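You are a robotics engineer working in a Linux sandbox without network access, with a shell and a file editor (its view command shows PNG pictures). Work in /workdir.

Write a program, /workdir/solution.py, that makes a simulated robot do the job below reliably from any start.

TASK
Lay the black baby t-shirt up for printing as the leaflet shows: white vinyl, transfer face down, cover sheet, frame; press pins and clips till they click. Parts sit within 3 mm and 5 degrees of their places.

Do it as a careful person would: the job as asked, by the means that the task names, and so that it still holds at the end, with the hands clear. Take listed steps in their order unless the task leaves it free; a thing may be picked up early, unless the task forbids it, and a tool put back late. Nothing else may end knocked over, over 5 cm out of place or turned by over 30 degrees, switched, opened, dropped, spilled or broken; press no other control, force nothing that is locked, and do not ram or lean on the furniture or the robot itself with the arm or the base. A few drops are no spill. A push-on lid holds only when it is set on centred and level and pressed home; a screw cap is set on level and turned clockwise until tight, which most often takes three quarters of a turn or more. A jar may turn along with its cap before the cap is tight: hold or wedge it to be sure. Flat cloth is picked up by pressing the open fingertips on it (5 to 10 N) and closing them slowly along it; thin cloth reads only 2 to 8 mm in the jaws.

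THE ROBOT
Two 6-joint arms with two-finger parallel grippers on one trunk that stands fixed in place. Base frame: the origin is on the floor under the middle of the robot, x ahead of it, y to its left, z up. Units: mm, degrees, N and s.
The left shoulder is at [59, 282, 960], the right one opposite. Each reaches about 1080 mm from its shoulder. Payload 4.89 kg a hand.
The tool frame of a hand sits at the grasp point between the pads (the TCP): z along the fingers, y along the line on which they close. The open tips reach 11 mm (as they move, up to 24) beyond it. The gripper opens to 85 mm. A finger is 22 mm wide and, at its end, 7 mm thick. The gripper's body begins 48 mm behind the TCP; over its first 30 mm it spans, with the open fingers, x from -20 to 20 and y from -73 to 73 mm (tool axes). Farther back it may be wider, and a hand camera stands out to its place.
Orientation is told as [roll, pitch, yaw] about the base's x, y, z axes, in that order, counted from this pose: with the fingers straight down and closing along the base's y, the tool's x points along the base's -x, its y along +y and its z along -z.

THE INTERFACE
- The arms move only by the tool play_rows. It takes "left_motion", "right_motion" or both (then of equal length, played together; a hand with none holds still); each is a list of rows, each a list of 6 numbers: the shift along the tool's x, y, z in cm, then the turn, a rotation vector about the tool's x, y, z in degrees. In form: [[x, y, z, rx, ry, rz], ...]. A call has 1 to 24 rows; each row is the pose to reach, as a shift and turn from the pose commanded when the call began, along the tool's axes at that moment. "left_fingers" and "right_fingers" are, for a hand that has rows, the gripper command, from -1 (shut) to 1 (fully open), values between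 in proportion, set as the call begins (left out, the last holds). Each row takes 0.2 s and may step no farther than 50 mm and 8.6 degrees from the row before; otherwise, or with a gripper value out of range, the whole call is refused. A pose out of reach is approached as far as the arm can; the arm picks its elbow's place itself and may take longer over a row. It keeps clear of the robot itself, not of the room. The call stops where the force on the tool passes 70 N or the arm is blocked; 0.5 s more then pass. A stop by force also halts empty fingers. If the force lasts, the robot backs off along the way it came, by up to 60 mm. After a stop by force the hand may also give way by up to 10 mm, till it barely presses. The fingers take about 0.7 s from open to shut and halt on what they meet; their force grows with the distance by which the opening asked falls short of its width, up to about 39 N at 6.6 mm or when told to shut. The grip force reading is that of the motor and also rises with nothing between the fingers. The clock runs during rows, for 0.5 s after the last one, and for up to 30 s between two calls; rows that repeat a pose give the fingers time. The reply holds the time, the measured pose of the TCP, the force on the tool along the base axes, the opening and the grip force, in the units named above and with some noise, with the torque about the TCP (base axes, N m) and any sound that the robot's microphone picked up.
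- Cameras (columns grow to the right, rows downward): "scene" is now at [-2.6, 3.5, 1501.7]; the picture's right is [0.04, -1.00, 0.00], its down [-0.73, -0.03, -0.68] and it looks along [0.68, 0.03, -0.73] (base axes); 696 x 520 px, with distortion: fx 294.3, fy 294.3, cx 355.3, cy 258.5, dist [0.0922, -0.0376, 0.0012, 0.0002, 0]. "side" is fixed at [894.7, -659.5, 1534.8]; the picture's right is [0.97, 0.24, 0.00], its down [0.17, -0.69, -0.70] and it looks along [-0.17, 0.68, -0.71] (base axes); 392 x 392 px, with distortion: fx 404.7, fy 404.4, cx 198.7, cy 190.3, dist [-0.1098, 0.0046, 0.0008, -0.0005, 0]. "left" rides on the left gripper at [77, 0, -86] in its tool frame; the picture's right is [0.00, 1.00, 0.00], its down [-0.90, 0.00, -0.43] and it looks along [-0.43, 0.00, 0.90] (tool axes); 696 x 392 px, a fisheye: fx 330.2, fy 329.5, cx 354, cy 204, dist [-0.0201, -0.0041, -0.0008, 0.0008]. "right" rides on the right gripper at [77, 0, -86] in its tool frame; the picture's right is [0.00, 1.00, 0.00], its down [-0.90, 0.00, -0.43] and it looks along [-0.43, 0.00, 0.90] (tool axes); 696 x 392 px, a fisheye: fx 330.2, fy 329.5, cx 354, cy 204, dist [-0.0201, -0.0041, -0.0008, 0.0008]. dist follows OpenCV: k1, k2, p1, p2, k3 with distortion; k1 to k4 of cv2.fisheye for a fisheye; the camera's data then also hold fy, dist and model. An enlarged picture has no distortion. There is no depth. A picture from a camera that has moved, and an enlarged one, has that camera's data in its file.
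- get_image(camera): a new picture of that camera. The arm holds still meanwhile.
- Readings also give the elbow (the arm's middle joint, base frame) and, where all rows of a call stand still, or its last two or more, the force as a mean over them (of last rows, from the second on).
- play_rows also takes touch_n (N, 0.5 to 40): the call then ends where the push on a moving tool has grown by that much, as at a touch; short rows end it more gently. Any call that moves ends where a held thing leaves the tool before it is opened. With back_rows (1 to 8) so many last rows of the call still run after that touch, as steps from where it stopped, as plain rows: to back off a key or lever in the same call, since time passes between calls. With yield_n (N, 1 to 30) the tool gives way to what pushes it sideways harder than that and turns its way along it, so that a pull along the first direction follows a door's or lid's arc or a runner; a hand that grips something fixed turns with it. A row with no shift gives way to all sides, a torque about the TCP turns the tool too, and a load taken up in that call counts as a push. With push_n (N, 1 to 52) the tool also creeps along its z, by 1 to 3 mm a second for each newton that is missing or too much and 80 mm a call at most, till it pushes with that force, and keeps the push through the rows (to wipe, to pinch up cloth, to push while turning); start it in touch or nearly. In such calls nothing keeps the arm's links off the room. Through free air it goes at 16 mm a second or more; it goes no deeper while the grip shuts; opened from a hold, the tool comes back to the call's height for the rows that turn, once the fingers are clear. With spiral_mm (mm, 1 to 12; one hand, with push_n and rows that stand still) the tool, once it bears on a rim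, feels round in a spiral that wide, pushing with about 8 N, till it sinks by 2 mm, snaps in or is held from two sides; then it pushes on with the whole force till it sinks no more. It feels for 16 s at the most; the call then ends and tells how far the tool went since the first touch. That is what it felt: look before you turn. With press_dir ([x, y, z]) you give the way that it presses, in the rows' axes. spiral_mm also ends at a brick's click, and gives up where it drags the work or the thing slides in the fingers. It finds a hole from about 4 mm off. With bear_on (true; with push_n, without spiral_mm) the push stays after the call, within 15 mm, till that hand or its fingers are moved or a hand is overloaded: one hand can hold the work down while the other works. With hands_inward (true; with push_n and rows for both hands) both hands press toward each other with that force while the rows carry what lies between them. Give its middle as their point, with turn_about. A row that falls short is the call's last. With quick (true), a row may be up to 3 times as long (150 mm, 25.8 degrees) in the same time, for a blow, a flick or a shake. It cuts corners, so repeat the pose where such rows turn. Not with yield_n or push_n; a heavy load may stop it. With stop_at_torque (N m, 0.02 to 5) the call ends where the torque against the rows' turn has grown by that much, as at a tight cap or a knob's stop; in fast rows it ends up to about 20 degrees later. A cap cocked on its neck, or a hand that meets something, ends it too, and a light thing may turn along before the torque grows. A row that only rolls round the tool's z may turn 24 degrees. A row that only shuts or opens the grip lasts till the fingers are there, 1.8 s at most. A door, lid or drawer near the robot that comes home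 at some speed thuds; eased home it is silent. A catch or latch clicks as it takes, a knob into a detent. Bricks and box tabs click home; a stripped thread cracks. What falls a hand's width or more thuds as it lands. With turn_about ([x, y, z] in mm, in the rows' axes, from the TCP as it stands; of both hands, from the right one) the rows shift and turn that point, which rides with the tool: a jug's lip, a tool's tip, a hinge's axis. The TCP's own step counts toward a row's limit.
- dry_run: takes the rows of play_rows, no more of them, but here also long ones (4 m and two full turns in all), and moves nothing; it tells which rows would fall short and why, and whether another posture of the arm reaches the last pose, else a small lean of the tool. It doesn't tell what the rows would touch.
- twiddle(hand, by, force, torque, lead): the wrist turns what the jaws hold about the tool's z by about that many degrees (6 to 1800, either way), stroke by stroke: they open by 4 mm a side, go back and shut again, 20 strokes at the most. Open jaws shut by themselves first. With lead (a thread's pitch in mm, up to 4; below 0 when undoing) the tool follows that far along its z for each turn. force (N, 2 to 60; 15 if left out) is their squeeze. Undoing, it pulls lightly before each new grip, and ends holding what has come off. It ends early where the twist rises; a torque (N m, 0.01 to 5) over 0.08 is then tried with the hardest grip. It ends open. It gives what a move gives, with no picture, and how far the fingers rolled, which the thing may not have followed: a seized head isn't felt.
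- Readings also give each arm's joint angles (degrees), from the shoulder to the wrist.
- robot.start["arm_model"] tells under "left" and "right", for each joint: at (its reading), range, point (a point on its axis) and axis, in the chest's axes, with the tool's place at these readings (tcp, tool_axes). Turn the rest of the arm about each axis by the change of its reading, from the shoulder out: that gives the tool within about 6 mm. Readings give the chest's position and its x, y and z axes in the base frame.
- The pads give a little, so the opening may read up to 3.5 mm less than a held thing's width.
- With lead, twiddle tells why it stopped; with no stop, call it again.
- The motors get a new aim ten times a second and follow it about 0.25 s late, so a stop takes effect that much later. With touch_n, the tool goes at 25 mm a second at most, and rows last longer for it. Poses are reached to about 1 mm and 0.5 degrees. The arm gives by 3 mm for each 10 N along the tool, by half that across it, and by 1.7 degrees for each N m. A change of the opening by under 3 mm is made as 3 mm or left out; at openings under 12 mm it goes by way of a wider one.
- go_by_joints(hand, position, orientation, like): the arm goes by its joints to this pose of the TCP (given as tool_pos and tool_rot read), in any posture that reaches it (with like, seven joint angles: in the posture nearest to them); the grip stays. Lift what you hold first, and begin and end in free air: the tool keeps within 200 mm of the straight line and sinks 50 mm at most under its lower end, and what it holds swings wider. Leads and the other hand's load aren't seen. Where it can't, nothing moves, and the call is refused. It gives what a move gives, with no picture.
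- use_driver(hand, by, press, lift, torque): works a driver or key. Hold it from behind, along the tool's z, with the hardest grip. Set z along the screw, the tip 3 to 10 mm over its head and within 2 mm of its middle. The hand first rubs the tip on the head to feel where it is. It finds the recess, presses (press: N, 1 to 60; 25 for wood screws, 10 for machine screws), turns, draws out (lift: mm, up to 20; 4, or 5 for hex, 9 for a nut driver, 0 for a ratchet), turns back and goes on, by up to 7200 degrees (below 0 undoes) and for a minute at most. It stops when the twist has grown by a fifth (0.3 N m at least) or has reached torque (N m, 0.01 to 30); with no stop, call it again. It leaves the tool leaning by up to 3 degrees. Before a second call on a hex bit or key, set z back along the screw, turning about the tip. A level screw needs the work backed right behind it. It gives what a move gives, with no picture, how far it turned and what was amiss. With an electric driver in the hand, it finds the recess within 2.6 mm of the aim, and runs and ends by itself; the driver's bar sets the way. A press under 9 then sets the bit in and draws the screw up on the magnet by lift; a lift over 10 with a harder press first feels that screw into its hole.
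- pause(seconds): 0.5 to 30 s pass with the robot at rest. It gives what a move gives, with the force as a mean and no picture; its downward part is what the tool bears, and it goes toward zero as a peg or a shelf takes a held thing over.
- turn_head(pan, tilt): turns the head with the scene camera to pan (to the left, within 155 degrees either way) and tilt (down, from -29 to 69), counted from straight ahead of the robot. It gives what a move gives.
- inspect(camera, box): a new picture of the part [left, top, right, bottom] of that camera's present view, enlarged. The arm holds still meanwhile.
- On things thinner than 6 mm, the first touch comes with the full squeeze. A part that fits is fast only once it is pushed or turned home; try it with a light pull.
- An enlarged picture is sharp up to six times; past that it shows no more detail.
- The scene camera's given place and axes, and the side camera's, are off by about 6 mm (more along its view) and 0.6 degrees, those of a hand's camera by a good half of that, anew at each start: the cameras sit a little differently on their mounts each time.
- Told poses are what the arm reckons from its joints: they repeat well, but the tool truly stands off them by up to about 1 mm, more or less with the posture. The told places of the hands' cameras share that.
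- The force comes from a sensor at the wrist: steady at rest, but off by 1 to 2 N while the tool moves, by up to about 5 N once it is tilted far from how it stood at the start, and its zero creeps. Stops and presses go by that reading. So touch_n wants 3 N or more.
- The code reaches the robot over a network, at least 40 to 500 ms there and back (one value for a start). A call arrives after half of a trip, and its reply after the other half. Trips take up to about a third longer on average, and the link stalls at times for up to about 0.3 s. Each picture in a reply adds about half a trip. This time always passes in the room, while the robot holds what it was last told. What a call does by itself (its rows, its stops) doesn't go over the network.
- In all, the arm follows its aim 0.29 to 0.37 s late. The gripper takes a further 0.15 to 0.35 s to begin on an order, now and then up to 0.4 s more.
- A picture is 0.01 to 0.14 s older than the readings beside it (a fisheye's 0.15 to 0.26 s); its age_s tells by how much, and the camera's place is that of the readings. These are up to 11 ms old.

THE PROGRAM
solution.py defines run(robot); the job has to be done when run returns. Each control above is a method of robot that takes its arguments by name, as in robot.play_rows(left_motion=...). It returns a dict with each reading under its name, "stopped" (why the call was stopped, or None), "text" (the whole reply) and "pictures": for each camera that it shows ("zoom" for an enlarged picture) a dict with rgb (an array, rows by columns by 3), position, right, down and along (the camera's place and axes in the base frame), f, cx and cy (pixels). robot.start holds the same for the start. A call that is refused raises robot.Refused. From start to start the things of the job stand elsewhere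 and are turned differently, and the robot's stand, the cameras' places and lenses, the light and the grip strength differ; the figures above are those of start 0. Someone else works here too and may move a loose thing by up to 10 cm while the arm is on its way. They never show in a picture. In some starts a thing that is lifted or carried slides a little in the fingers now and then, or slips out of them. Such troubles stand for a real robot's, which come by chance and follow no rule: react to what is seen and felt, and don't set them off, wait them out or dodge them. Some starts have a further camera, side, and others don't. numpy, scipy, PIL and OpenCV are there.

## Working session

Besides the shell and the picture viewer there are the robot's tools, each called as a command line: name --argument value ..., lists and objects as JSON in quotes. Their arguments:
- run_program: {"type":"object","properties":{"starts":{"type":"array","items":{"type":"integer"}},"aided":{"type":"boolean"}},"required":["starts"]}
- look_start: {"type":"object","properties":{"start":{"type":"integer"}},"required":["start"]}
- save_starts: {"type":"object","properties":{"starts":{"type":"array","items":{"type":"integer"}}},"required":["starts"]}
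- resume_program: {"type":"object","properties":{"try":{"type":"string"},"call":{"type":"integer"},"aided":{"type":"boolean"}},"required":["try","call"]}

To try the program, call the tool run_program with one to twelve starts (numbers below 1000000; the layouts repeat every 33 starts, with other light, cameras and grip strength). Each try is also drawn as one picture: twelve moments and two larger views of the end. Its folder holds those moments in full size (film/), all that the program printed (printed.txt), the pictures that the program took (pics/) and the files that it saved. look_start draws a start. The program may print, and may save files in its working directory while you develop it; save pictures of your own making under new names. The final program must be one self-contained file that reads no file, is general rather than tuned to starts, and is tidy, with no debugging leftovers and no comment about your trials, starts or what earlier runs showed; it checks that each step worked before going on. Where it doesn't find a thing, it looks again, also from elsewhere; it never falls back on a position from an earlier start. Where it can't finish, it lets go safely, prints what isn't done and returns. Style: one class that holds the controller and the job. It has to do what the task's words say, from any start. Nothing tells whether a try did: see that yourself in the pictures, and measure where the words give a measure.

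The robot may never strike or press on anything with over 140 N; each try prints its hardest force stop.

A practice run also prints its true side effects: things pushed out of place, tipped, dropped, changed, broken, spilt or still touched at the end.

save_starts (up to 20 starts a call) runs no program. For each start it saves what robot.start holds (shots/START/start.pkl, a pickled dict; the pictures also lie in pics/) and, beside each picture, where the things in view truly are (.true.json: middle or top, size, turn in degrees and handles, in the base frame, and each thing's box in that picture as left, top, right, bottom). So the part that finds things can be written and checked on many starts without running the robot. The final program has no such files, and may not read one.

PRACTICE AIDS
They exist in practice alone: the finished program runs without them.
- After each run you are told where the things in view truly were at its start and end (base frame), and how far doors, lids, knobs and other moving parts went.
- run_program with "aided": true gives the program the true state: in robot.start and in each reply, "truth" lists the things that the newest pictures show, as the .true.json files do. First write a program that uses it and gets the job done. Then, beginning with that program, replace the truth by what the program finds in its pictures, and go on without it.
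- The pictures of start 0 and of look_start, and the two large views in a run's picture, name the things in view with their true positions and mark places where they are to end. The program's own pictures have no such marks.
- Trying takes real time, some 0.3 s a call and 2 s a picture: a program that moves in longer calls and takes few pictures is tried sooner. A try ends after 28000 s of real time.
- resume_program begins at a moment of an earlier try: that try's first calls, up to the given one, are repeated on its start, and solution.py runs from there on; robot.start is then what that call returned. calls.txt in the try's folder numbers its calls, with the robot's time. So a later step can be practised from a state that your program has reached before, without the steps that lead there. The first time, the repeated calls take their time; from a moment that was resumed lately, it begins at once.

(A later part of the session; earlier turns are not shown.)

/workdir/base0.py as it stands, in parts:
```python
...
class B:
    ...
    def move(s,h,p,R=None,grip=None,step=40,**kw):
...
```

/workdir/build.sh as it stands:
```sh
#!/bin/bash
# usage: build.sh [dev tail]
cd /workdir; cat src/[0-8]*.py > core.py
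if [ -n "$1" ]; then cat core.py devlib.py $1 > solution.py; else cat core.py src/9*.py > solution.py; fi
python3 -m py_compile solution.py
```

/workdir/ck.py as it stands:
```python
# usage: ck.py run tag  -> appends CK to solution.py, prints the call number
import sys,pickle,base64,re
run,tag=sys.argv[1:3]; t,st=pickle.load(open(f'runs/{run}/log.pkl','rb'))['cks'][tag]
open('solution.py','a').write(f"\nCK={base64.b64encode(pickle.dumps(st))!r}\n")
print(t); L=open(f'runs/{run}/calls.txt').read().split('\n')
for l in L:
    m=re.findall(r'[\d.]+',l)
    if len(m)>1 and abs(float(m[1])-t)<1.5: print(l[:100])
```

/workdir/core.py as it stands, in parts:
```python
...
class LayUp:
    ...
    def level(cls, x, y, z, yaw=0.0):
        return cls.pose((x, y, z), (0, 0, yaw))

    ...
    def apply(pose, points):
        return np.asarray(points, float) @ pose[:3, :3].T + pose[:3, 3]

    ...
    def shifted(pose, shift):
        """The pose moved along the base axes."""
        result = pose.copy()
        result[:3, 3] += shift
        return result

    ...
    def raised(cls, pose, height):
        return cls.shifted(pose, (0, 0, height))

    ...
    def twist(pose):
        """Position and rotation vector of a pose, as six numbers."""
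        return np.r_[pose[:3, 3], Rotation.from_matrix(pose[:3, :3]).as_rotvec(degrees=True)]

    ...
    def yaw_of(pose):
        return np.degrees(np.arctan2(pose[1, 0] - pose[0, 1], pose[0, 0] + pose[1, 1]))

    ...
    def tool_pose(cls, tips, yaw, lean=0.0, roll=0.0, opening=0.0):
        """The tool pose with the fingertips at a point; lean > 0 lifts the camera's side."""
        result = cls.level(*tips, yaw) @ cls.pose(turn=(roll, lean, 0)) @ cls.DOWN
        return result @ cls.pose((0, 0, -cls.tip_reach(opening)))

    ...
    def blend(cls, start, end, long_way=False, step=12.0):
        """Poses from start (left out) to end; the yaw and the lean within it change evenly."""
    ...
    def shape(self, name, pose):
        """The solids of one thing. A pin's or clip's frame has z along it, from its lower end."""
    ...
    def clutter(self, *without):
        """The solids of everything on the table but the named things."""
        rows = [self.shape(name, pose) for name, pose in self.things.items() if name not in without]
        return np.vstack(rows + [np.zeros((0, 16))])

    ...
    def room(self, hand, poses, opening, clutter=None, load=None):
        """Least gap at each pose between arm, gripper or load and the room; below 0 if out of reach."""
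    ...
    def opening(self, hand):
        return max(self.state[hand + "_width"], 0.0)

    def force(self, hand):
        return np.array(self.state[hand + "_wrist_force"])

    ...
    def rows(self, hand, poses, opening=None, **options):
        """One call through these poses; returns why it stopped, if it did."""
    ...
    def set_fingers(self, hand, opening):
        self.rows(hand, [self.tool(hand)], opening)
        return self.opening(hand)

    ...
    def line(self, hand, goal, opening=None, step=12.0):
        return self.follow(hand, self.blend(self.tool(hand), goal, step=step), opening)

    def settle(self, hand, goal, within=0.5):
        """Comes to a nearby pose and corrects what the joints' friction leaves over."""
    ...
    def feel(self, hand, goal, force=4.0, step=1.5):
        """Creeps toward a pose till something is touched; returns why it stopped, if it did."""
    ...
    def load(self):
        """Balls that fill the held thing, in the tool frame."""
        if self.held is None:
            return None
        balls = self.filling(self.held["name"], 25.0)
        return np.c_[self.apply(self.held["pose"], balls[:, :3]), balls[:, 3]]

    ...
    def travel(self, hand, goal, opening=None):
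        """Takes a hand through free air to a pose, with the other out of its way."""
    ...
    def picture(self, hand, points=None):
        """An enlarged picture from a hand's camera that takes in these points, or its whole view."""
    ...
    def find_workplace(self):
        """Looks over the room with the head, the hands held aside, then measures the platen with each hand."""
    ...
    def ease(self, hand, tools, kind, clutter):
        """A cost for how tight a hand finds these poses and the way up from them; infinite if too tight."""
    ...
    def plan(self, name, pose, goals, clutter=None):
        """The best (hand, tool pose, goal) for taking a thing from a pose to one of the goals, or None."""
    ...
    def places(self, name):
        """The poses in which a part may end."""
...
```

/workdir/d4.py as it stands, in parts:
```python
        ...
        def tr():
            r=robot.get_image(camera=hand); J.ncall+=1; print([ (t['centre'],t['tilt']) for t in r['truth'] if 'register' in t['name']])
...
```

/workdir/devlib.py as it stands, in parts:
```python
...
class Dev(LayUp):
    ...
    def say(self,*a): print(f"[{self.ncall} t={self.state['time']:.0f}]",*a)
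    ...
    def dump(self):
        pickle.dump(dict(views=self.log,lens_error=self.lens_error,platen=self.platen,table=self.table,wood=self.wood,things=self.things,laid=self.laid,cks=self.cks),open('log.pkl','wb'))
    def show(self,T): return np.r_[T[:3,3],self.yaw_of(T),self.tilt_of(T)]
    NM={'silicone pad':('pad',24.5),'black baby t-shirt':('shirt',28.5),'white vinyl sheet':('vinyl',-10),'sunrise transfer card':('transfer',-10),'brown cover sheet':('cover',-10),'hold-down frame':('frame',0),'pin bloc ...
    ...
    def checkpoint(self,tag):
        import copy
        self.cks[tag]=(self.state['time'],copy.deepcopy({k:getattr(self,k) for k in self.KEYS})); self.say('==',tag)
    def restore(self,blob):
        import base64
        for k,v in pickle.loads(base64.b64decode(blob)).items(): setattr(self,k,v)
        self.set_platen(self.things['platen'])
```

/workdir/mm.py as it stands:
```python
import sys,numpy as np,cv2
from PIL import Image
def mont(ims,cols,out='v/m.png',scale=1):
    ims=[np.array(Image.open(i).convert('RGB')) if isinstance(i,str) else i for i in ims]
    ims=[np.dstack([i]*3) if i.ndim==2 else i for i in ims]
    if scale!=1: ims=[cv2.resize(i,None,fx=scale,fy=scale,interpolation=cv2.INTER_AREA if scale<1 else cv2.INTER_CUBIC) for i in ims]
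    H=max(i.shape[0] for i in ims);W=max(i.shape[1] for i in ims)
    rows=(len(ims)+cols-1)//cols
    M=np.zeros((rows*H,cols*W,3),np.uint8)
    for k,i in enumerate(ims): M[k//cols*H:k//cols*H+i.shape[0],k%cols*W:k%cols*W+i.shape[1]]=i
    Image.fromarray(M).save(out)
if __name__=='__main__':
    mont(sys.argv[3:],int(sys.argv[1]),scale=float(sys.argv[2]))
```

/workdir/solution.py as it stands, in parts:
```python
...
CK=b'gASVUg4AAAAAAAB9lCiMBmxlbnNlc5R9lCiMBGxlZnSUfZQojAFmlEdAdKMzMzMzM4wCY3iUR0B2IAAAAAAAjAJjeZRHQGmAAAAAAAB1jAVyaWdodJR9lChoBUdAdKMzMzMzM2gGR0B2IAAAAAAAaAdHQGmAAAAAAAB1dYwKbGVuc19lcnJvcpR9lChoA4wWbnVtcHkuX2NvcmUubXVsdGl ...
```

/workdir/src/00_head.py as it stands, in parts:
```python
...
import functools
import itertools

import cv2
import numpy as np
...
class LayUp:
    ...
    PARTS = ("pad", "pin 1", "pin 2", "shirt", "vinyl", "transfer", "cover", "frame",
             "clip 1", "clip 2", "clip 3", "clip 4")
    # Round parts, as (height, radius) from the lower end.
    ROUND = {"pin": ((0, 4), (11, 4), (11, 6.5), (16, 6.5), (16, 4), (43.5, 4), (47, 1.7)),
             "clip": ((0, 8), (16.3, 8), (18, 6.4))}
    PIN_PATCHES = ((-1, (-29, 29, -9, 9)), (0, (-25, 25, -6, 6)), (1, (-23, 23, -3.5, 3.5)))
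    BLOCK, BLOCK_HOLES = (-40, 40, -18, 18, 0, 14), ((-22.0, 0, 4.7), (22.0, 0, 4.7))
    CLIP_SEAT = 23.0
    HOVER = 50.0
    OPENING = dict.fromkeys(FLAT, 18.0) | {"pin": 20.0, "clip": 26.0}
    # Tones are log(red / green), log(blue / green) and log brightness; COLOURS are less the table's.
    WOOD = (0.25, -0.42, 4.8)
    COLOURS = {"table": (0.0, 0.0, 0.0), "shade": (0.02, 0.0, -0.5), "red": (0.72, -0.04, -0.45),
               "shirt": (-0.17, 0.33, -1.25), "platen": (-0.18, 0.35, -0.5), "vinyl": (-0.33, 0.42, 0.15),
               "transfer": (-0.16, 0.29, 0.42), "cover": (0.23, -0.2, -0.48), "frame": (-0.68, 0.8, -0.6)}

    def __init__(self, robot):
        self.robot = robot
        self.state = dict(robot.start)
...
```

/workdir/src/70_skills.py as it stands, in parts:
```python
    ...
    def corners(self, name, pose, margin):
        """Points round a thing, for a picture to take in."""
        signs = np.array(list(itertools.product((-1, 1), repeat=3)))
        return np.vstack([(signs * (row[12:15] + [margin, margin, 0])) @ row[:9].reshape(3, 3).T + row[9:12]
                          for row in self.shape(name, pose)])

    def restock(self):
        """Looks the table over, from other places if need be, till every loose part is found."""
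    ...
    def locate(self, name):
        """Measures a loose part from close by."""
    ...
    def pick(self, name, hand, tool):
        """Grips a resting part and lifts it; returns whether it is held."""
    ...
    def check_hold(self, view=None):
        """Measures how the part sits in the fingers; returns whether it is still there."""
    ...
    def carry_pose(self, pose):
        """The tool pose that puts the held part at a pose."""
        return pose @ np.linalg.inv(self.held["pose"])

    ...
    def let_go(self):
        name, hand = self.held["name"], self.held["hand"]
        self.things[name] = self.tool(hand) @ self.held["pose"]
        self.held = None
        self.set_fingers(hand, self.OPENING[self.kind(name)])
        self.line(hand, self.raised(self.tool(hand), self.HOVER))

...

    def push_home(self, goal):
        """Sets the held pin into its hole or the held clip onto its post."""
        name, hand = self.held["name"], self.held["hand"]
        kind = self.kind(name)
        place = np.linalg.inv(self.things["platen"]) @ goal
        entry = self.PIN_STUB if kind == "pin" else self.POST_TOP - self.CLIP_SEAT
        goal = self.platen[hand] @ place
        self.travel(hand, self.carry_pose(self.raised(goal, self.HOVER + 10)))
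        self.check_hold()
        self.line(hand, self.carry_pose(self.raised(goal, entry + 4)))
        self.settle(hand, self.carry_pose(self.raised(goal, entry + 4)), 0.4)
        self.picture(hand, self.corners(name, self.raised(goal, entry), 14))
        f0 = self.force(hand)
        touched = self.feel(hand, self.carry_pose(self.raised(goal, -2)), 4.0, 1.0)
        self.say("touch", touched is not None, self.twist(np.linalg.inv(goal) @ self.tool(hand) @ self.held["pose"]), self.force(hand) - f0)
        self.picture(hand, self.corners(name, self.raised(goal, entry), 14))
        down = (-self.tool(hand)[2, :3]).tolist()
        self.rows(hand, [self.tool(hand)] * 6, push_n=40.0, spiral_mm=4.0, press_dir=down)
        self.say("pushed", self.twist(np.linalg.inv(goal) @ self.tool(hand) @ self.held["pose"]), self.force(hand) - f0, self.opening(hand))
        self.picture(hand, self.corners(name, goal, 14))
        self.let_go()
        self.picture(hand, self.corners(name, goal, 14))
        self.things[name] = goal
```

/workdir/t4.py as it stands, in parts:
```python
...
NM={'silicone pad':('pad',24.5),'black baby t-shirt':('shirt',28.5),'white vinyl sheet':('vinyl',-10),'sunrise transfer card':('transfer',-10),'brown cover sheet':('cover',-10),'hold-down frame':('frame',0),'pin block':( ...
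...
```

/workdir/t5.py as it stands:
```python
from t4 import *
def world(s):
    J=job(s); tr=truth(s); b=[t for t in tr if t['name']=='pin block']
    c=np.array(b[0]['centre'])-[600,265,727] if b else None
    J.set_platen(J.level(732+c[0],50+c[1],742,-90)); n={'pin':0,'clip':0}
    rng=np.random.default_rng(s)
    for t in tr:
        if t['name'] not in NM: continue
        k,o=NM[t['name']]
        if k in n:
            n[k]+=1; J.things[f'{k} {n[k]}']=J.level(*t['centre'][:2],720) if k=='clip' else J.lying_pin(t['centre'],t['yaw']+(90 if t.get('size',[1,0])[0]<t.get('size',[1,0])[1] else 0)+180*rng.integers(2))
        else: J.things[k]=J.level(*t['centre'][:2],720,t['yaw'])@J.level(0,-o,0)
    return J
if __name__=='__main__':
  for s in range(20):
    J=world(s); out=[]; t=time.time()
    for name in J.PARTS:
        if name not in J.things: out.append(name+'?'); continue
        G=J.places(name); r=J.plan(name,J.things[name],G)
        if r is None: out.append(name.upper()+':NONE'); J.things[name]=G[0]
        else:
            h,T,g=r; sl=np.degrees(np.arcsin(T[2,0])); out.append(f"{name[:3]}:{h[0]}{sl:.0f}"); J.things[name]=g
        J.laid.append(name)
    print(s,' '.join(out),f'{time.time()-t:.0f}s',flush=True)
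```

resume_program --try "013_start18" --call 123 --aided true

```text
start 18: the program ran to its end; ended at 303 s after 29 calls; force stops 0; side effects: none; picture: runs/014_start18/film.png
truly, at the start (base frame, mm): silicone pad middle [783.0, 159.0, 732.0], turned -90.0 degrees; black baby t-shirt middle [988.0, 144.0, 735.0], turned -92.0 degrees; white vinyl sheet middle [836.0, -322.0, 729.0], turned -88.0 degrees; sunrise transfer card middle [980.0, -322.0, 729.0], turned -91.0 degrees; brown cover sheet middle [689.0, -321.0, 729.0], turned -95.0 degrees; hold-down frame middle [959.0, -96.0, 732.0], turned -76.0 degrees; register pin middle [674.0, -10.0, 726.0], turned 69.0 degrees; register pin middle [611.0, -197.0, 726.0], turned -145.0 degrees; push clip middle [823.0, 33.0, 729.0], turned -54.0 degrees; push clip middle [626.0, -62.0, 729.0], turned -124.0 degrees; push clip middle [849.0, -212.0, 729.0], turned 63.0 degrees; push clip middle [686.0, 42.0, 729.0], turned -9.0 degrees; microfibre cloth middle [782.0, 452.0, 903.0], its own corners [[658.0, 322.0, 903.0], [902.0, 326.0, 904.0], [900.0, 573.0, 903.0], [657.0, 569.0, 904.0]], 100% lying open; pin block middle [650.0, 115.0, 727.0], turned -90.0 degrees; sponge middle [960.0, 340.0, 916.0]; grooved post middle [900.0, -532.0, 802.0], turned -90.0 degrees
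truly, at the end (base frame, mm): silicone pad middle [806.0, -101.0, 755.0], turned -90.0 degrees; black baby t-shirt middle [988.0, 144.0, 735.0], turned -92.0 degrees; white vinyl sheet middle [836.0, -322.0, 729.0], turned -88.0 degrees; sunrise transfer card middle [980.0, -322.0, 729.0], turned -91.0 degrees; brown cover sheet middle [689.0, -321.0, 729.0], turned -95.0 degrees; hold-down frame middle [959.0, -96.0, 732.0], turned -76.0 degrees; register pin middle [780.0, -175.0, 761.0], turned -78.0 degrees; register pin middle [611.0, -197.0, 726.0], turned -145.0 degrees; push clip middle [823.0, 33.0, 729.0], turned -54.0 degrees; push clip middle [626.0, -62.0, 729.0], turned -124.0 degrees; push clip middle [686.0, 42.0, 729.0], turned -9.0 degrees; pin block middle [650.0, 115.0, 727.0], turned -90.0 degrees; leaflet middle [1126.0, -210.0, 865.0], turned -90.0 degrees; grooved post middle [900.0, -532.0, 802.0], turned -90.0 degrees; microfibre cloth middle [782.0, 452.0, 903.0], its own corners [[658.0, 322.0, 903.0], [902.0, 326.0, 904.0], [900.0, 573.0, 903.0], [657.0, 569.0, 904.0]], 100% lying open; grooved post middle [962.0, -532.0, 802.0], turned -90.0 degrees
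[5 t=269]  [ 0.52  0.13 46.6 ] [-0.2, 0.1, 0.2] F [0. 0. 0.] T [0. 0. 0.] 20.5
[6 t=270] closed [ 0.42  0.33 46.7 ] [-0.1, -0.4, 0.2] F [ 0.2  0.6 -0.1] T [0.08 0.04 0.  ] 8.1
[7 t=272] open [ 0.32 -0.37 46.9 ] [-0.1, -0.4, 0.2] F [ 0.3  0.3 -0.6] T [-0.03  0.04  0.  ] 20.5
[([782.0, -173.0, 756.0], 0), ([611.0, -197.0, 726.0], 95)]
[9 t=274] closed [ 0.32  0.03 46.9 ] [0.1, -0.4, 0.2] F [ 0.3  3.  -0.1] T [0.06 0.03 0.02] 8.1
[10 t=275] tilt [ 0.32  0.53 46.8 ] [-0.7, -0.4, 0.3] F [ 0.5  2.6 -0.5] T [0.09 0.08 0.01] 8.1
[11 t=277] tilt [ 0.22  1.53 46.8 ] [-1.6, -0.4, 0.3] F [0.8 2.3 0. ] T [ 0.08  0.11 -0.01] 8.1
[12 t=278] tilt [ 0.42  1.93 46.8 ] [-2.4, -0.4, 0.2] F [ 1.1  4.2 -0.4] T [ 0.25  0.14 -0.01] 8.1
[13 t=279] tilt [ 0.62  2.93 46.8 ] [-3.6, -0.4, 0.2] F [1.2 3.7 0.2] T [ 0.18  0.13 -0.01] 8.1
[14 t=281] open [ 0.62  2.13 46.5 ] [-4.1, -0.4, 0.3] F [ 1.2  0.1 -0.3] T [-0.01  0.16 -0.01] 20.5
[([782.0, -172.0, 756.0], 3), ([611.0, -197.0, 726.0], 95)]
[17 t=285] closed [ 0.22  0.23 46.3 ] [0.3, 0.1, 0.0] F [ 1.6  0.4 -0.1] T [-0.01  0.19 -0.01] 8.1
[18 t=287] pull [ 0.22  0.23 46.3 ] [0.3, 0.1, 0.0] F [ 1.4  0.6 -2.8] T [-0.04  0.14  0.  ] 8.1
[19 t=288] pull [ 0.22  0.23 46.3 ] [0.3, 0.1, 0.0] F [ 1.1  0.5 -6.3] T [-0.04  0.16  0.01] 8.1
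[20 t=290] pull [ 0.32  0.13 46.3 ] [0.3, 0.1, 0.0] F [ 1.   0.6 -9.3] T [-0.03  0.18 -0.01] 8.1
[21 t=291] pull [ 0.32  0.03 46.4 ] [0.3, 0.2, 0.0] F [  1.2   0.8 -11.8] T [-0.04  0.23  0.  ] 8.1
[22 t=293] pull [ 0.12  0.13 47.9 ] [0.3, 0.2, 0.0] F [  0.7   0.4 -12.2] T [-0.01  0.23 -0.01] 8.1
[23 t=294] pull [ 0.12  0.13 48.1 ] [0.3, 0.2, 0.0] F [  0.6   0.7 -12.4] T [-0.05  0.21 -0.01] 8.1
[24 t=296]    >> heard: pop
[24 t=296] pull [ 0.72  0.33 55.  ] [0.3, -0.1, 0.0] F [2.5 0.7 0.1] T [-0.09  0.03  0.  ] 8.1
[25 t=297] pull [ 0.52  0.33 54.9 ] [0.3, -0.2, 0.0] F [ 4.2  0.4 -1.1] T [-0.03 -0.01  0.01] 8.1
[26 t=300] pull [-0.48  0.13 55.8 ] [0.3, 0.1, 0.0] F [ 1.   0.5 -0.3] T [-0.07  0.13  0.01] 8.1
[27 t=301] pull [-0.48  0.13 55.8 ] [0.3, 0.1, 0.0] F [ 1.   0.4 -0.3] T [-0.04  0.13  0.01] 8.1
[28 t=302] open [-0.48  0.33 56.6 ] [0.3, 0.1, 0.0] F [ 1.1  0.4 -0.4] T [-0.05  0.15  0.01] 20.5
[([780.0, -175.0, 761.0], 8), ([611.0, -197.0, 726.0], 95)]
```

```bash
cd /workdir && cat > lay.py <<'E'
from t5 import *
COL={'pad':(200,60,40),'shirt':(30,30,30),'vinyl':(130,170,220),'transfer':(240,240,240),'cover':(140,90,50),'frame':(20,60,200),'pin':(120,120,120),'clip':(255,0,0),'block':(200,150,60),'platen':(90,90,100)}
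def plan_img(J,k=0.5,extra=(),label=''):
    W,H=int(760*k),int(640*k); im=np.full((H,W,3),(225,200,160),np.uint8); c=J.table[:3,3]
    def px(p): return np.int32(np.c_[W/2-(p[:,1]-c[1])*k, H/2-(p[:,0]-c[0])*k]*16)
    def solid(r,col,fill=True):
        cs=(np.array(list(itertools.product((-1,1),repeat=3)))*r[12:15])@r[:9].reshape(3,3).T+r[9:12]
        h=cv2.convexHull(px(cs))
        if fill: cv2.fillConvexPoly(im,h,col,cv2.LINE_AA,4)
        else: cv2.polylines(im,[h],True,col,1,cv2.LINE_AA,4)
    for r in J.furniture: solid(r,(170,170,170))
    for n,p in J.things.items():
        for i,r in enumerate(J.shape(n,p)):
            kind=J.kind(n); tab=kind in J.FLAT and r[14]>8
            solid(r,(0,200,0) if tab else COL[kind])
    for n,p in extra:
        for r in J.shape(n,p): solid(r,(255,0,255),False)
    cv2.putText(im,label,(4,16),0,.55,(0,0,0),1,cv2.LINE_AA)
    return im
if __name__=='__main__':
    ims=[]
    for s in range(20):
        J=world(s); ims.append(plan_img(J,label=f'{s}: {J.table[0,3]-108:.0f},{J.table[1,3]:.0f}'))
    mont(ims,5)
E
python3 lay.py
```

```text
(no output)
```

View /workdir/v/m.png

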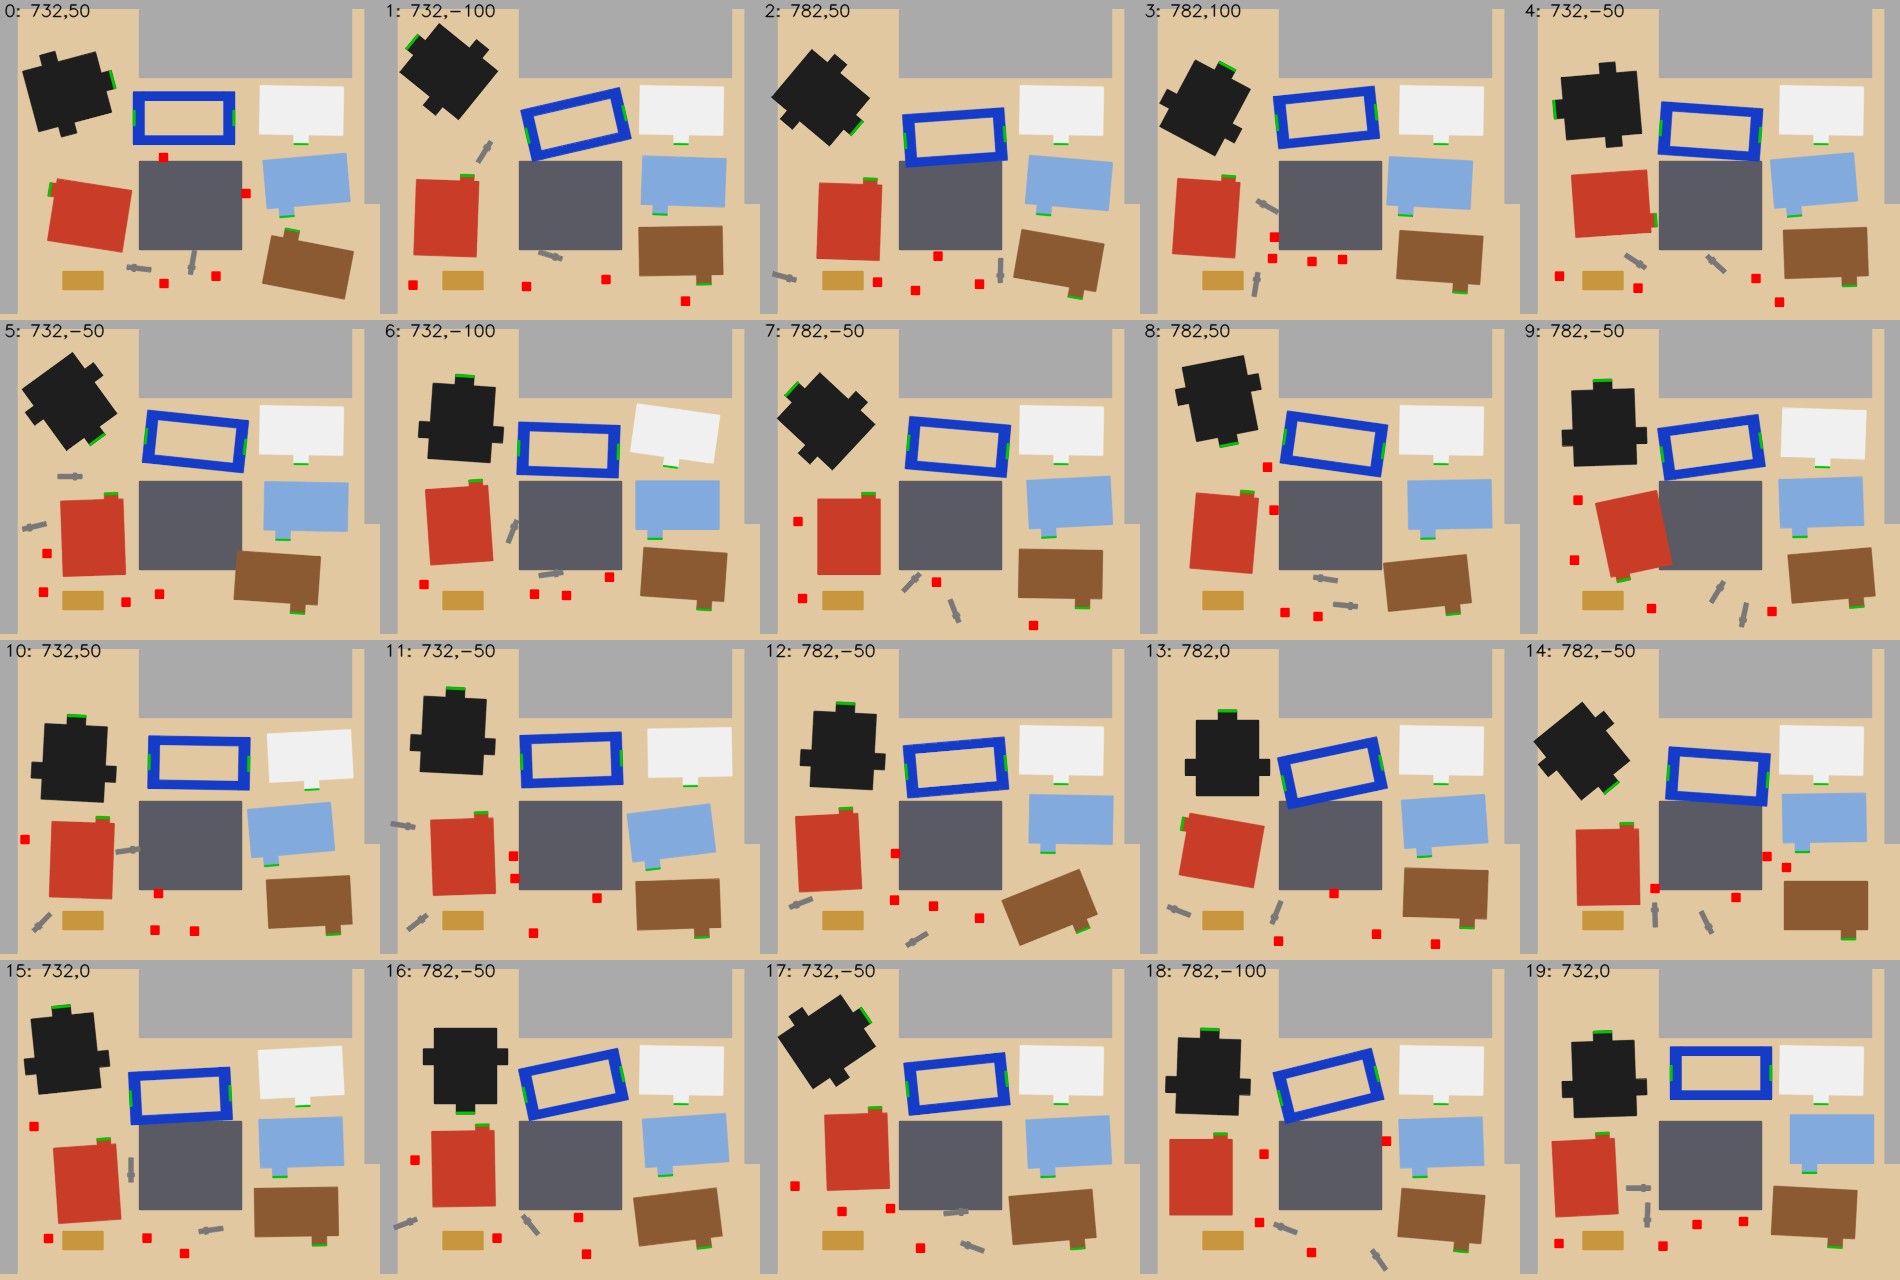

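```bash
cd /workdir && ls shots/9/pics shots/2/pics; python3 - <<'E'
import pickle,cv2,numpy as np
from mm import mont
ims=[]
for s in (9,2,15):
    P=pickle.load(open(f'shots/{s}/start.pkl','rb'))['pictures']
    for c in ('side','left','right'):
        if c in P:
            im=P[c]['rgb']
            ims.append(cv2.resize(im[90:330,80:340],None,fx=2,fy=2,interpolation=cv2.INTER_CUBIC) if c=='side' else im[:, 90:610])
mont(ims,3)
E
```

```text
shots/2/pics:
000_left.json
000_left.png
000_left.true.json
000_right.json
000_right.png
000_right.true.json
000_scene.json
000_scene.png
000_scene.true.json
000_side.json
000_side.png
000_side.true.json

shots/9/pics:
000_left.json
000_left.png
000_left.true.json
000_right.json
000_right.png
000_right.true.json
000_scene.json
000_scene.png
000_scene.true.json
000_side.json
000_side.png
000_side.true.json
```

View /workdir/v/m.png

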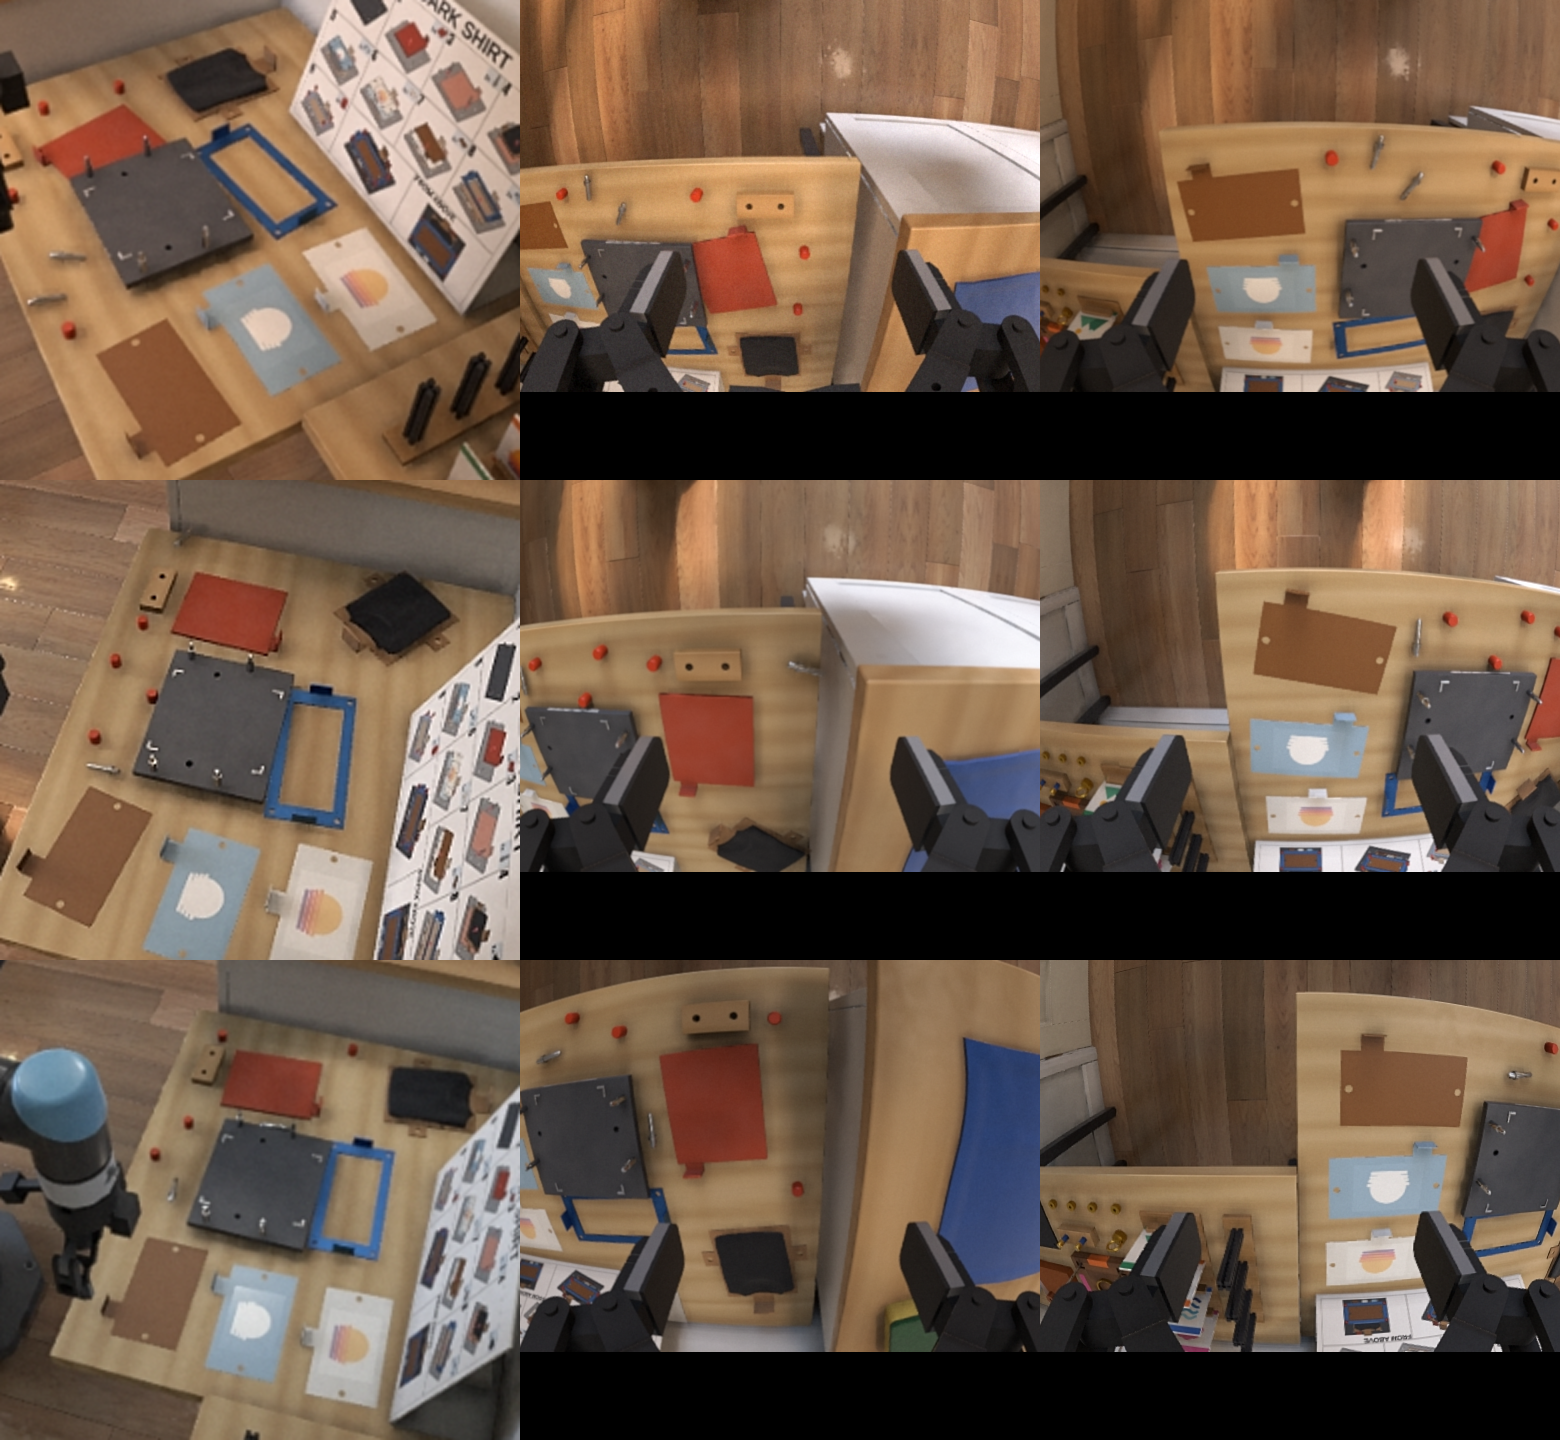

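```bash
cd /workdir && python3 - <<'E'
s=open('src/70_skills.py').read()
i=s.index('    def push_home(self, goal):')
s=s[:i]+'''    def press(self, hand, floor, rim):
        """Presses down ever harder till a click is heard, or till it bears hard above the rim's height."""
        zero, self.heard = self.force(hand)[2], ""
        self.feel(hand, self.raised(self.tool(hand), floor - self.tool(hand)[2, 3]), 4.0, 1.0)
        for _ in range(24):
            push = self.force(hand)[2] - zero
            self.say("   push", round(push, 1), round(self.tool(hand)[2, 3] - floor, 1), self.opening(hand))
            if self.clicked() or push > 50 or (push > 20 and self.tool(hand)[2, 3] > rim):
                break
            self.rows(hand, [self.raised(self.tool(hand), -depth) for depth in (1.0, 2.0, 2.0)])
        return self.clicked()

    def clicked(self):
        return re.search(r"heard:.*(snap|click)", self.heard) is not None

    def push_home(self, goal):
        """Sets the held pin into its hole or the held clip onto its post; returns whether it clicked."""
        name, hand = self.held["name"], self.held["hand"]
        kind = self.kind(name)
        entry = self.PIN_STUB if kind == "pin" else self.POST_TOP - self.CLIP_SEAT
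        goal = self.platen[hand] @ np.linalg.inv(self.things["platen"]) @ goal
        tool = self.carry_pose(goal)
        self.travel(hand, self.raised(tool, self.HOVER + 10))
        if not self.check_hold():
            return False
        clicked = False
        for aside in self.SEARCH:
            over = self.shifted(tool, (*aside, entry + 3))
            self.line(hand, over)
            self.settle(hand, over, 0.4)
            self.picture(hand, self.corners(name, self.raised(goal, entry), 14))
            clicked = self.press(hand, tool[2, 3] - 2, tool[2, 3] + entry - 2.5)
            if clicked or self.tool(hand)[2, 3] < tool[2, 3] + entry - 2.5:
                break
            self.line(hand, over)
        self.say("pushed", clicked, self.twist(np.linalg.inv(goal) @ self.tool(hand) @ self.held["pose"]), self.opening(hand))
        self.ease_off(hand)
        self.let_go()
        self.things[name] = goal
        return clicked

    def ease_off(self, hand, left=3.0):
        """Takes back a downward push."""
        for _ in range(6):
            push = self.force(hand)[2] - left
            if push < 1:
                return
            self.rows(hand, [self.raised(self.tool(hand), 0.3 * push)] * 2)

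    def straighten(self, name, across):
        """Stands a seated pin upright by shutting the fingers on it from above, along a given heading."""
        foot = self.things[name][:3, 3]
        options = []
        for hand, turn in itertools.product(self.HANDS, (90, -90)):
            place = self.platen[hand] @ np.linalg.inv(self.things["platen"]) @ self.level(*foot)
            tool = self.tool_pose(place[:3, 3] + (0, 0, self.PIN_STUB + 10), across + turn)
            cost = self.ease(hand, tool[None], "pin", self.clutter(name))[0]
            options.append((cost + np.linalg.norm(self.tool(hand)[:3, 3] - foot) / 100, hand, tool))
        cost, hand, tool = min(options, key=lambda option: option[0])
        if np.isfinite(cost):
            self.travel(hand, self.raised(tool, self.HOVER), self.OPENING["pin"])
            self.line(hand, tool)
            self.settle(hand, tool, 0.4)
            width = self.set_fingers(hand, 0.0)
            self.say("straighten", width, self.force(hand))
            self.set_fingers(hand, self.OPENING["pin"])
            self.line(hand, self.raised(tool, self.HOVER))
'''
open('src/70_skills.py','w').write(s)
s=open('src/00_head.py').read()
s=s.replace("import itertools\n","import itertools\nimport re\n").replace("    HOVER = 50.0\n","    HOVER = 50.0\n    SEARCH = ((0, 0), (1.3, 0), (-1.3, 0), (0, 1.3), (0, -1.3), (2, 2), (-2, 2), (-2, -2), (2, -2))\n")
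open('src/00_head.py','w').write(s)
s=open('devlib.py').read()
s=s.replace("    def show(self,T)","""    def tr(self,*names,cam='scene'):
        r=self.robot.get_image(camera=cam); self.ncall+=1
        self.say('truth',[(self.NM[t['name']][0],t['centre'],t['yaw'],t['tilt'],t['foot_top_z']) for t in r.get('truth',[]) if t['name'] in self.NM and self.NM[t['name']][0] in names])
    def show(self,T)""")
open('devlib.py','w').write(s)
E
cat > d3.py <<'E'
def run(robot):
    J=Dev(robot)
    try:
        if CK: J.restore(CK)
        else: J.find_workplace(); J.restock()
        for name in ORDER:
            if name in J.laid: continue
            J.checkpoint(name)
            J.locate(name)
            r=J.plan(name,J.things[name],J.places(name))
            if r is None: J.say('no plan',name); break
            hand,tool,goal=r; J.say(name,hand,'lean',np.degrees(np.arcsin(tool[2,0])))
            if not J.pick(name,hand,tool): J.say('pick failed'); break
            (J.lay_flat if name in J.FLAT else J.push_home)(goal); J.laid.append(name)
            if J.kind(name)=='pin':
                J.tr('pin',cam=hand)
                y=J.tool(hand)[:3,1]; J.straighten(name,np.degrees(np.arctan2(y[1],y[0]))+90)
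            J.tr(J.kind(name),cam=hand)
        J.checkpoint('end')
    finally:
        J.dump(); print('cpu',time.process_time(),'wall',time.time()-J.t0)
ORDER=['pad','pin 1','pin 2']
E
./build.sh d3.py && python3 ck.py 009_start18 "pin 1"
```

```text
190.9
82 190.9 s play_rows
83 191.1 s inspect
```

resume_program --try "009_start18" --call 83 --aided true

```text
start 18: the program ran to its end; ended at 344 s after 82 calls; force stops 0; side effects: none; picture: runs/015_start18/film.png
truly, at the start (base frame, mm): silicone pad middle [783.0, 159.0, 732.0], turned -90.0 degrees; black baby t-shirt middle [988.0, 144.0, 735.0], turned -92.0 degrees; white vinyl sheet middle [836.0, -322.0, 729.0], turned -88.0 degrees; sunrise transfer card middle [980.0, -322.0, 729.0], turned -91.0 degrees; brown cover sheet middle [689.0, -321.0, 729.0], turned -95.0 degrees; hold-down frame middle [959.0, -96.0, 732.0], turned -76.0 degrees; register pin middle [674.0, -10.0, 726.0], turned 69.0 degrees; register pin middle [611.0, -197.0, 726.0], turned -145.0 degrees; push clip middle [823.0, 33.0, 729.0], turned -54.0 degrees; push clip middle [626.0, -62.0, 729.0], turned -124.0 degrees; push clip middle [849.0, -212.0, 729.0], turned 63.0 degrees; push clip middle [686.0, 42.0, 729.0], turned -9.0 degrees; microfibre cloth middle [782.0, 452.0, 903.0], its own corners [[658.0, 322.0, 903.0], [902.0, 326.0, 904.0], [900.0, 573.0, 903.0], [657.0, 569.0, 904.0]], 100% lying open; pin block middle [650.0, 115.0, 727.0], turned -90.0 degrees; sponge middle [960.0, 340.0, 916.0]; grooved post middle [900.0, -532.0, 802.0], turned -90.0 degrees
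truly, at the end (base frame, mm): silicone pad middle [806.0, -101.0, 755.0], turned -90.0 degrees; black baby t-shirt middle [988.0, 144.0, 735.0], turned -92.0 degrees; white vinyl sheet middle [836.0, -322.0, 729.0], turned -88.0 degrees; sunrise transfer card middle [980.0, -322.0, 729.0], turned -91.0 degrees; brown cover sheet middle [689.0, -321.0, 729.0], turned -95.0 degrees; hold-down frame middle [959.0, -96.0, 732.0], turned -76.0 degrees; register pin middle [782.0, -173.0, 756.0], turned -91.0 degrees; register pin middle [782.0, -27.0, 756.0], turned -138.0 degrees; push clip middle [823.0, 33.0, 729.0], turned -54.0 degrees; push clip middle [626.0, -62.0, 729.0], turned -124.0 degrees; push clip middle [849.0, -212.0, 729.0], turned 63.0 degrees; push clip middle [686.0, 42.0, 729.0], turned -9.0 degrees; pin block middle [650.0, 115.0, 727.0], turned -90.0 degrees; leaflet middle [1126.0, -210.0, 865.0], turned -90.0 degrees; sponge middle [960.0, 340.0, 916.0]
[0 t=191] == pin 1
[2 t=195] pin 1 right lean -34.99999999999999
[4 t=200] remeasure pin 1 0.38 [ 0.   -0.54  0.1   0.4   0.    0.  ]
[6 t=208]    >> stopped in row 21 (right hand): TOUCH
[6 t=208] down True [ 0.25  0.35 -1.04] [ 1.8 -1.1  1.6]
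[7 t=209] width 8.1 41.4 [ 2.3 -1.   1.6]
[9 t=213] lifted 8.1 [ 2.  -1.1 -0.2] [0.15, 0.22, -0.22]
[18 t=227]    >> stopped in row 9 (right hand): TOUCH
[18 t=227]    push 1.1 10.5 8.1
[19 t=228]    push 5.4 10.2 8.1
[20 t=230]    push 6.4 9.6 8.1
[21 t=231]    push 7.3 7.9 8.1
[22 t=233]    push 10.8 7.2 8.1
[23 t=234]    push 13.3 6.7 8.1
[24 t=236]    push 17.7 5.7 8.1
[25 t=237]    >> heard: snap
[25 t=237]    push 14.2 2.3 8.1
[25 t=237] pushed True [ 0.51 -0.51  0.6   0.21 -0.8  -0.17] 8.1
[31 t=244] truth [('pin', [782.0, -173.0, 756.0], -91.0, 1, [733.0, 780.0]), ('pin', [611.0, -197.0, 726.0], -145.0, 95, [717.0, 734.0])]
[36 t=256] straighten 8.1 [1.9 2.7 0. ]
[39 t=260] truth [('pin', [782.0, -173.0, 756.0], -91.0, 1, [733.0, 780.0]), ('pin', [611.0, -197.0, 726.0], -145.0, 95, [717.0, 734.0])]
[39 t=260] == pin 2
[41 t=263] pin 2 left lean 45.0
[45 t=278] remeasure pin 2 0.5 [-0.   -0.04 -0.93  1.11 -0.   -0.  ]
[47 t=284] down False [ 0.25 -0.95 -0.93] [0.3 1.5 3.9]
[48 t=286] width 8.1 42.0 [0.7 0.2 5. ]
[50 t=290] lifted 8.1 [1.1 0.8 0.1] [-0.01, 0.13, 0.01]
[59 t=308]    >> stopped in row 8 (left hand): TOUCH
[59 t=308]    push 1.0 11.9 8.1
[60 t=309]    push 4.2 11.9 8.1
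[61 t=311]    push 6.6 10.9 8.1
[62 t=312]    push 5.6 9.1 8.1
[63 t=314]    push 9.6 8.8 8.1
[64 t=315]    push 13.0 8.1 8.1
[65 t=317]    push 14.7 7.8 8.1
[66 t=318]    push 18.7 7.0 8.1
[67 t=320]    push 20.9 6.5 8.1
[68 t=321]    >> heard: snap
[68 t=321]    push 17.8 2.7 8.1
[68 t=321] pushed True [-0.1  -0.9   1.06 -0.08 -1.    0.1 ] 8.1
[75 t=329] truth [('pin', [782.0, -173.0, 756.0], -91.0, 1, [733.0, 780.0]), ('pin', [782.0, -27.0, 756.0], -138.0, 2, [732.0, 779.0])]
[79 t=340] straighten 8.1 [-0.8 -0.7  0.4]
[82 t=343] truth [('pin', [782.0, -173.0, 756.0], -91.0, 1, [733.0, 780.0]), ('pin', [782.0, -27.0, 756.0], -138.0, 2, [732.0, 779.0])]
[82 t=343] == end
cpu 2.744287535 wall 140.89730882644653
```

```bash
cd /workdir && tail -2 runs/015_start18/calls.txt; cat > d4.py <<'E'
def run(robot):
    J=Dev(robot); J.restore(CK); name='shirt'; hand='left'
    try:
        J.locate(name); J.say(J.show(J.things[name]))
        def drag(move,N=10,op=70.):
            P=J.things[name]; Q=move(P); cl=J.clutter(name); opts=[]
            for yaw,lean,y in itertools.product(range(0,360,15),range(-45,46,15),(-25,0,15)):
                g=J.tool_pose((0,y,12+11*abs(np.sin(np.radians(lean)))),yaw,lean,0,op)
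                gap=J.room(hand,[P@g,Q@g,J.raised(P@g,50),J.raised(Q@g,50)],op,cl).min()
                if gap>5: opts.append((abs(lean)+abs(y-15)/2+100/gap,yaw,lean,y,g))
            c,yaw,lean,y,g=min(opts,key=lambda o:o[0]); J.say('grip',yaw,lean,y)
            J.travel(hand,J.raised(P@g,50),op); J.line(hand,J.raised(P@g,8)); f0=J.force(hand)
            J.feel(hand,J.raised(P@g,-10)); J.say('touch',J.tool(hand)[2,3]-(P@g)[2,3])
            for k in range(8):
                miss=N-(J.force(hand)-f0)[2]
                if miss<1.5: break
                J.rows(hand,[J.raised(J.tool(hand),-0.3*miss)]*2)
            J.say('F',J.force(hand)-f0,J.tool(hand)[2,3]-(P@g)[2,3]); J.picture(hand)
            g=np.linalg.inv(P)@J.tool(hand)
            for T in J.blend(P@g,Q@g,step=40)[:]:
                J.line(hand,T,step=5); J.say(J.tool(hand)[:3,3],'F',J.force(hand)-f0,J.state[hand+'_wrist_torque'])
            J.picture(hand)
            J.line(hand,J.raised(J.tool(hand),50)); J.things[name]=Q; J.say('want',J.apply(Q,(0,28.5,0)),J.yaw_of(Q)); J.tr('shirt',cam=hand)
        drag(lambda P:J.shifted(P,(-150,5,0)))
        J.locate(name); J.checkpoint('a')
        drag(lambda P:P@J.level(0,18,0,-30)@J.level(0,-18,0))
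        J.locate(name); J.checkpoint('b')
    finally: J.dump()
E
./build.sh d4.py && python3 ck.py 015_start18 end
```

```text
164 343.1 s play_rows
165 343.4 s get_image
343.1
164 343.1 s play_rows
165 343.4 s get_image
```

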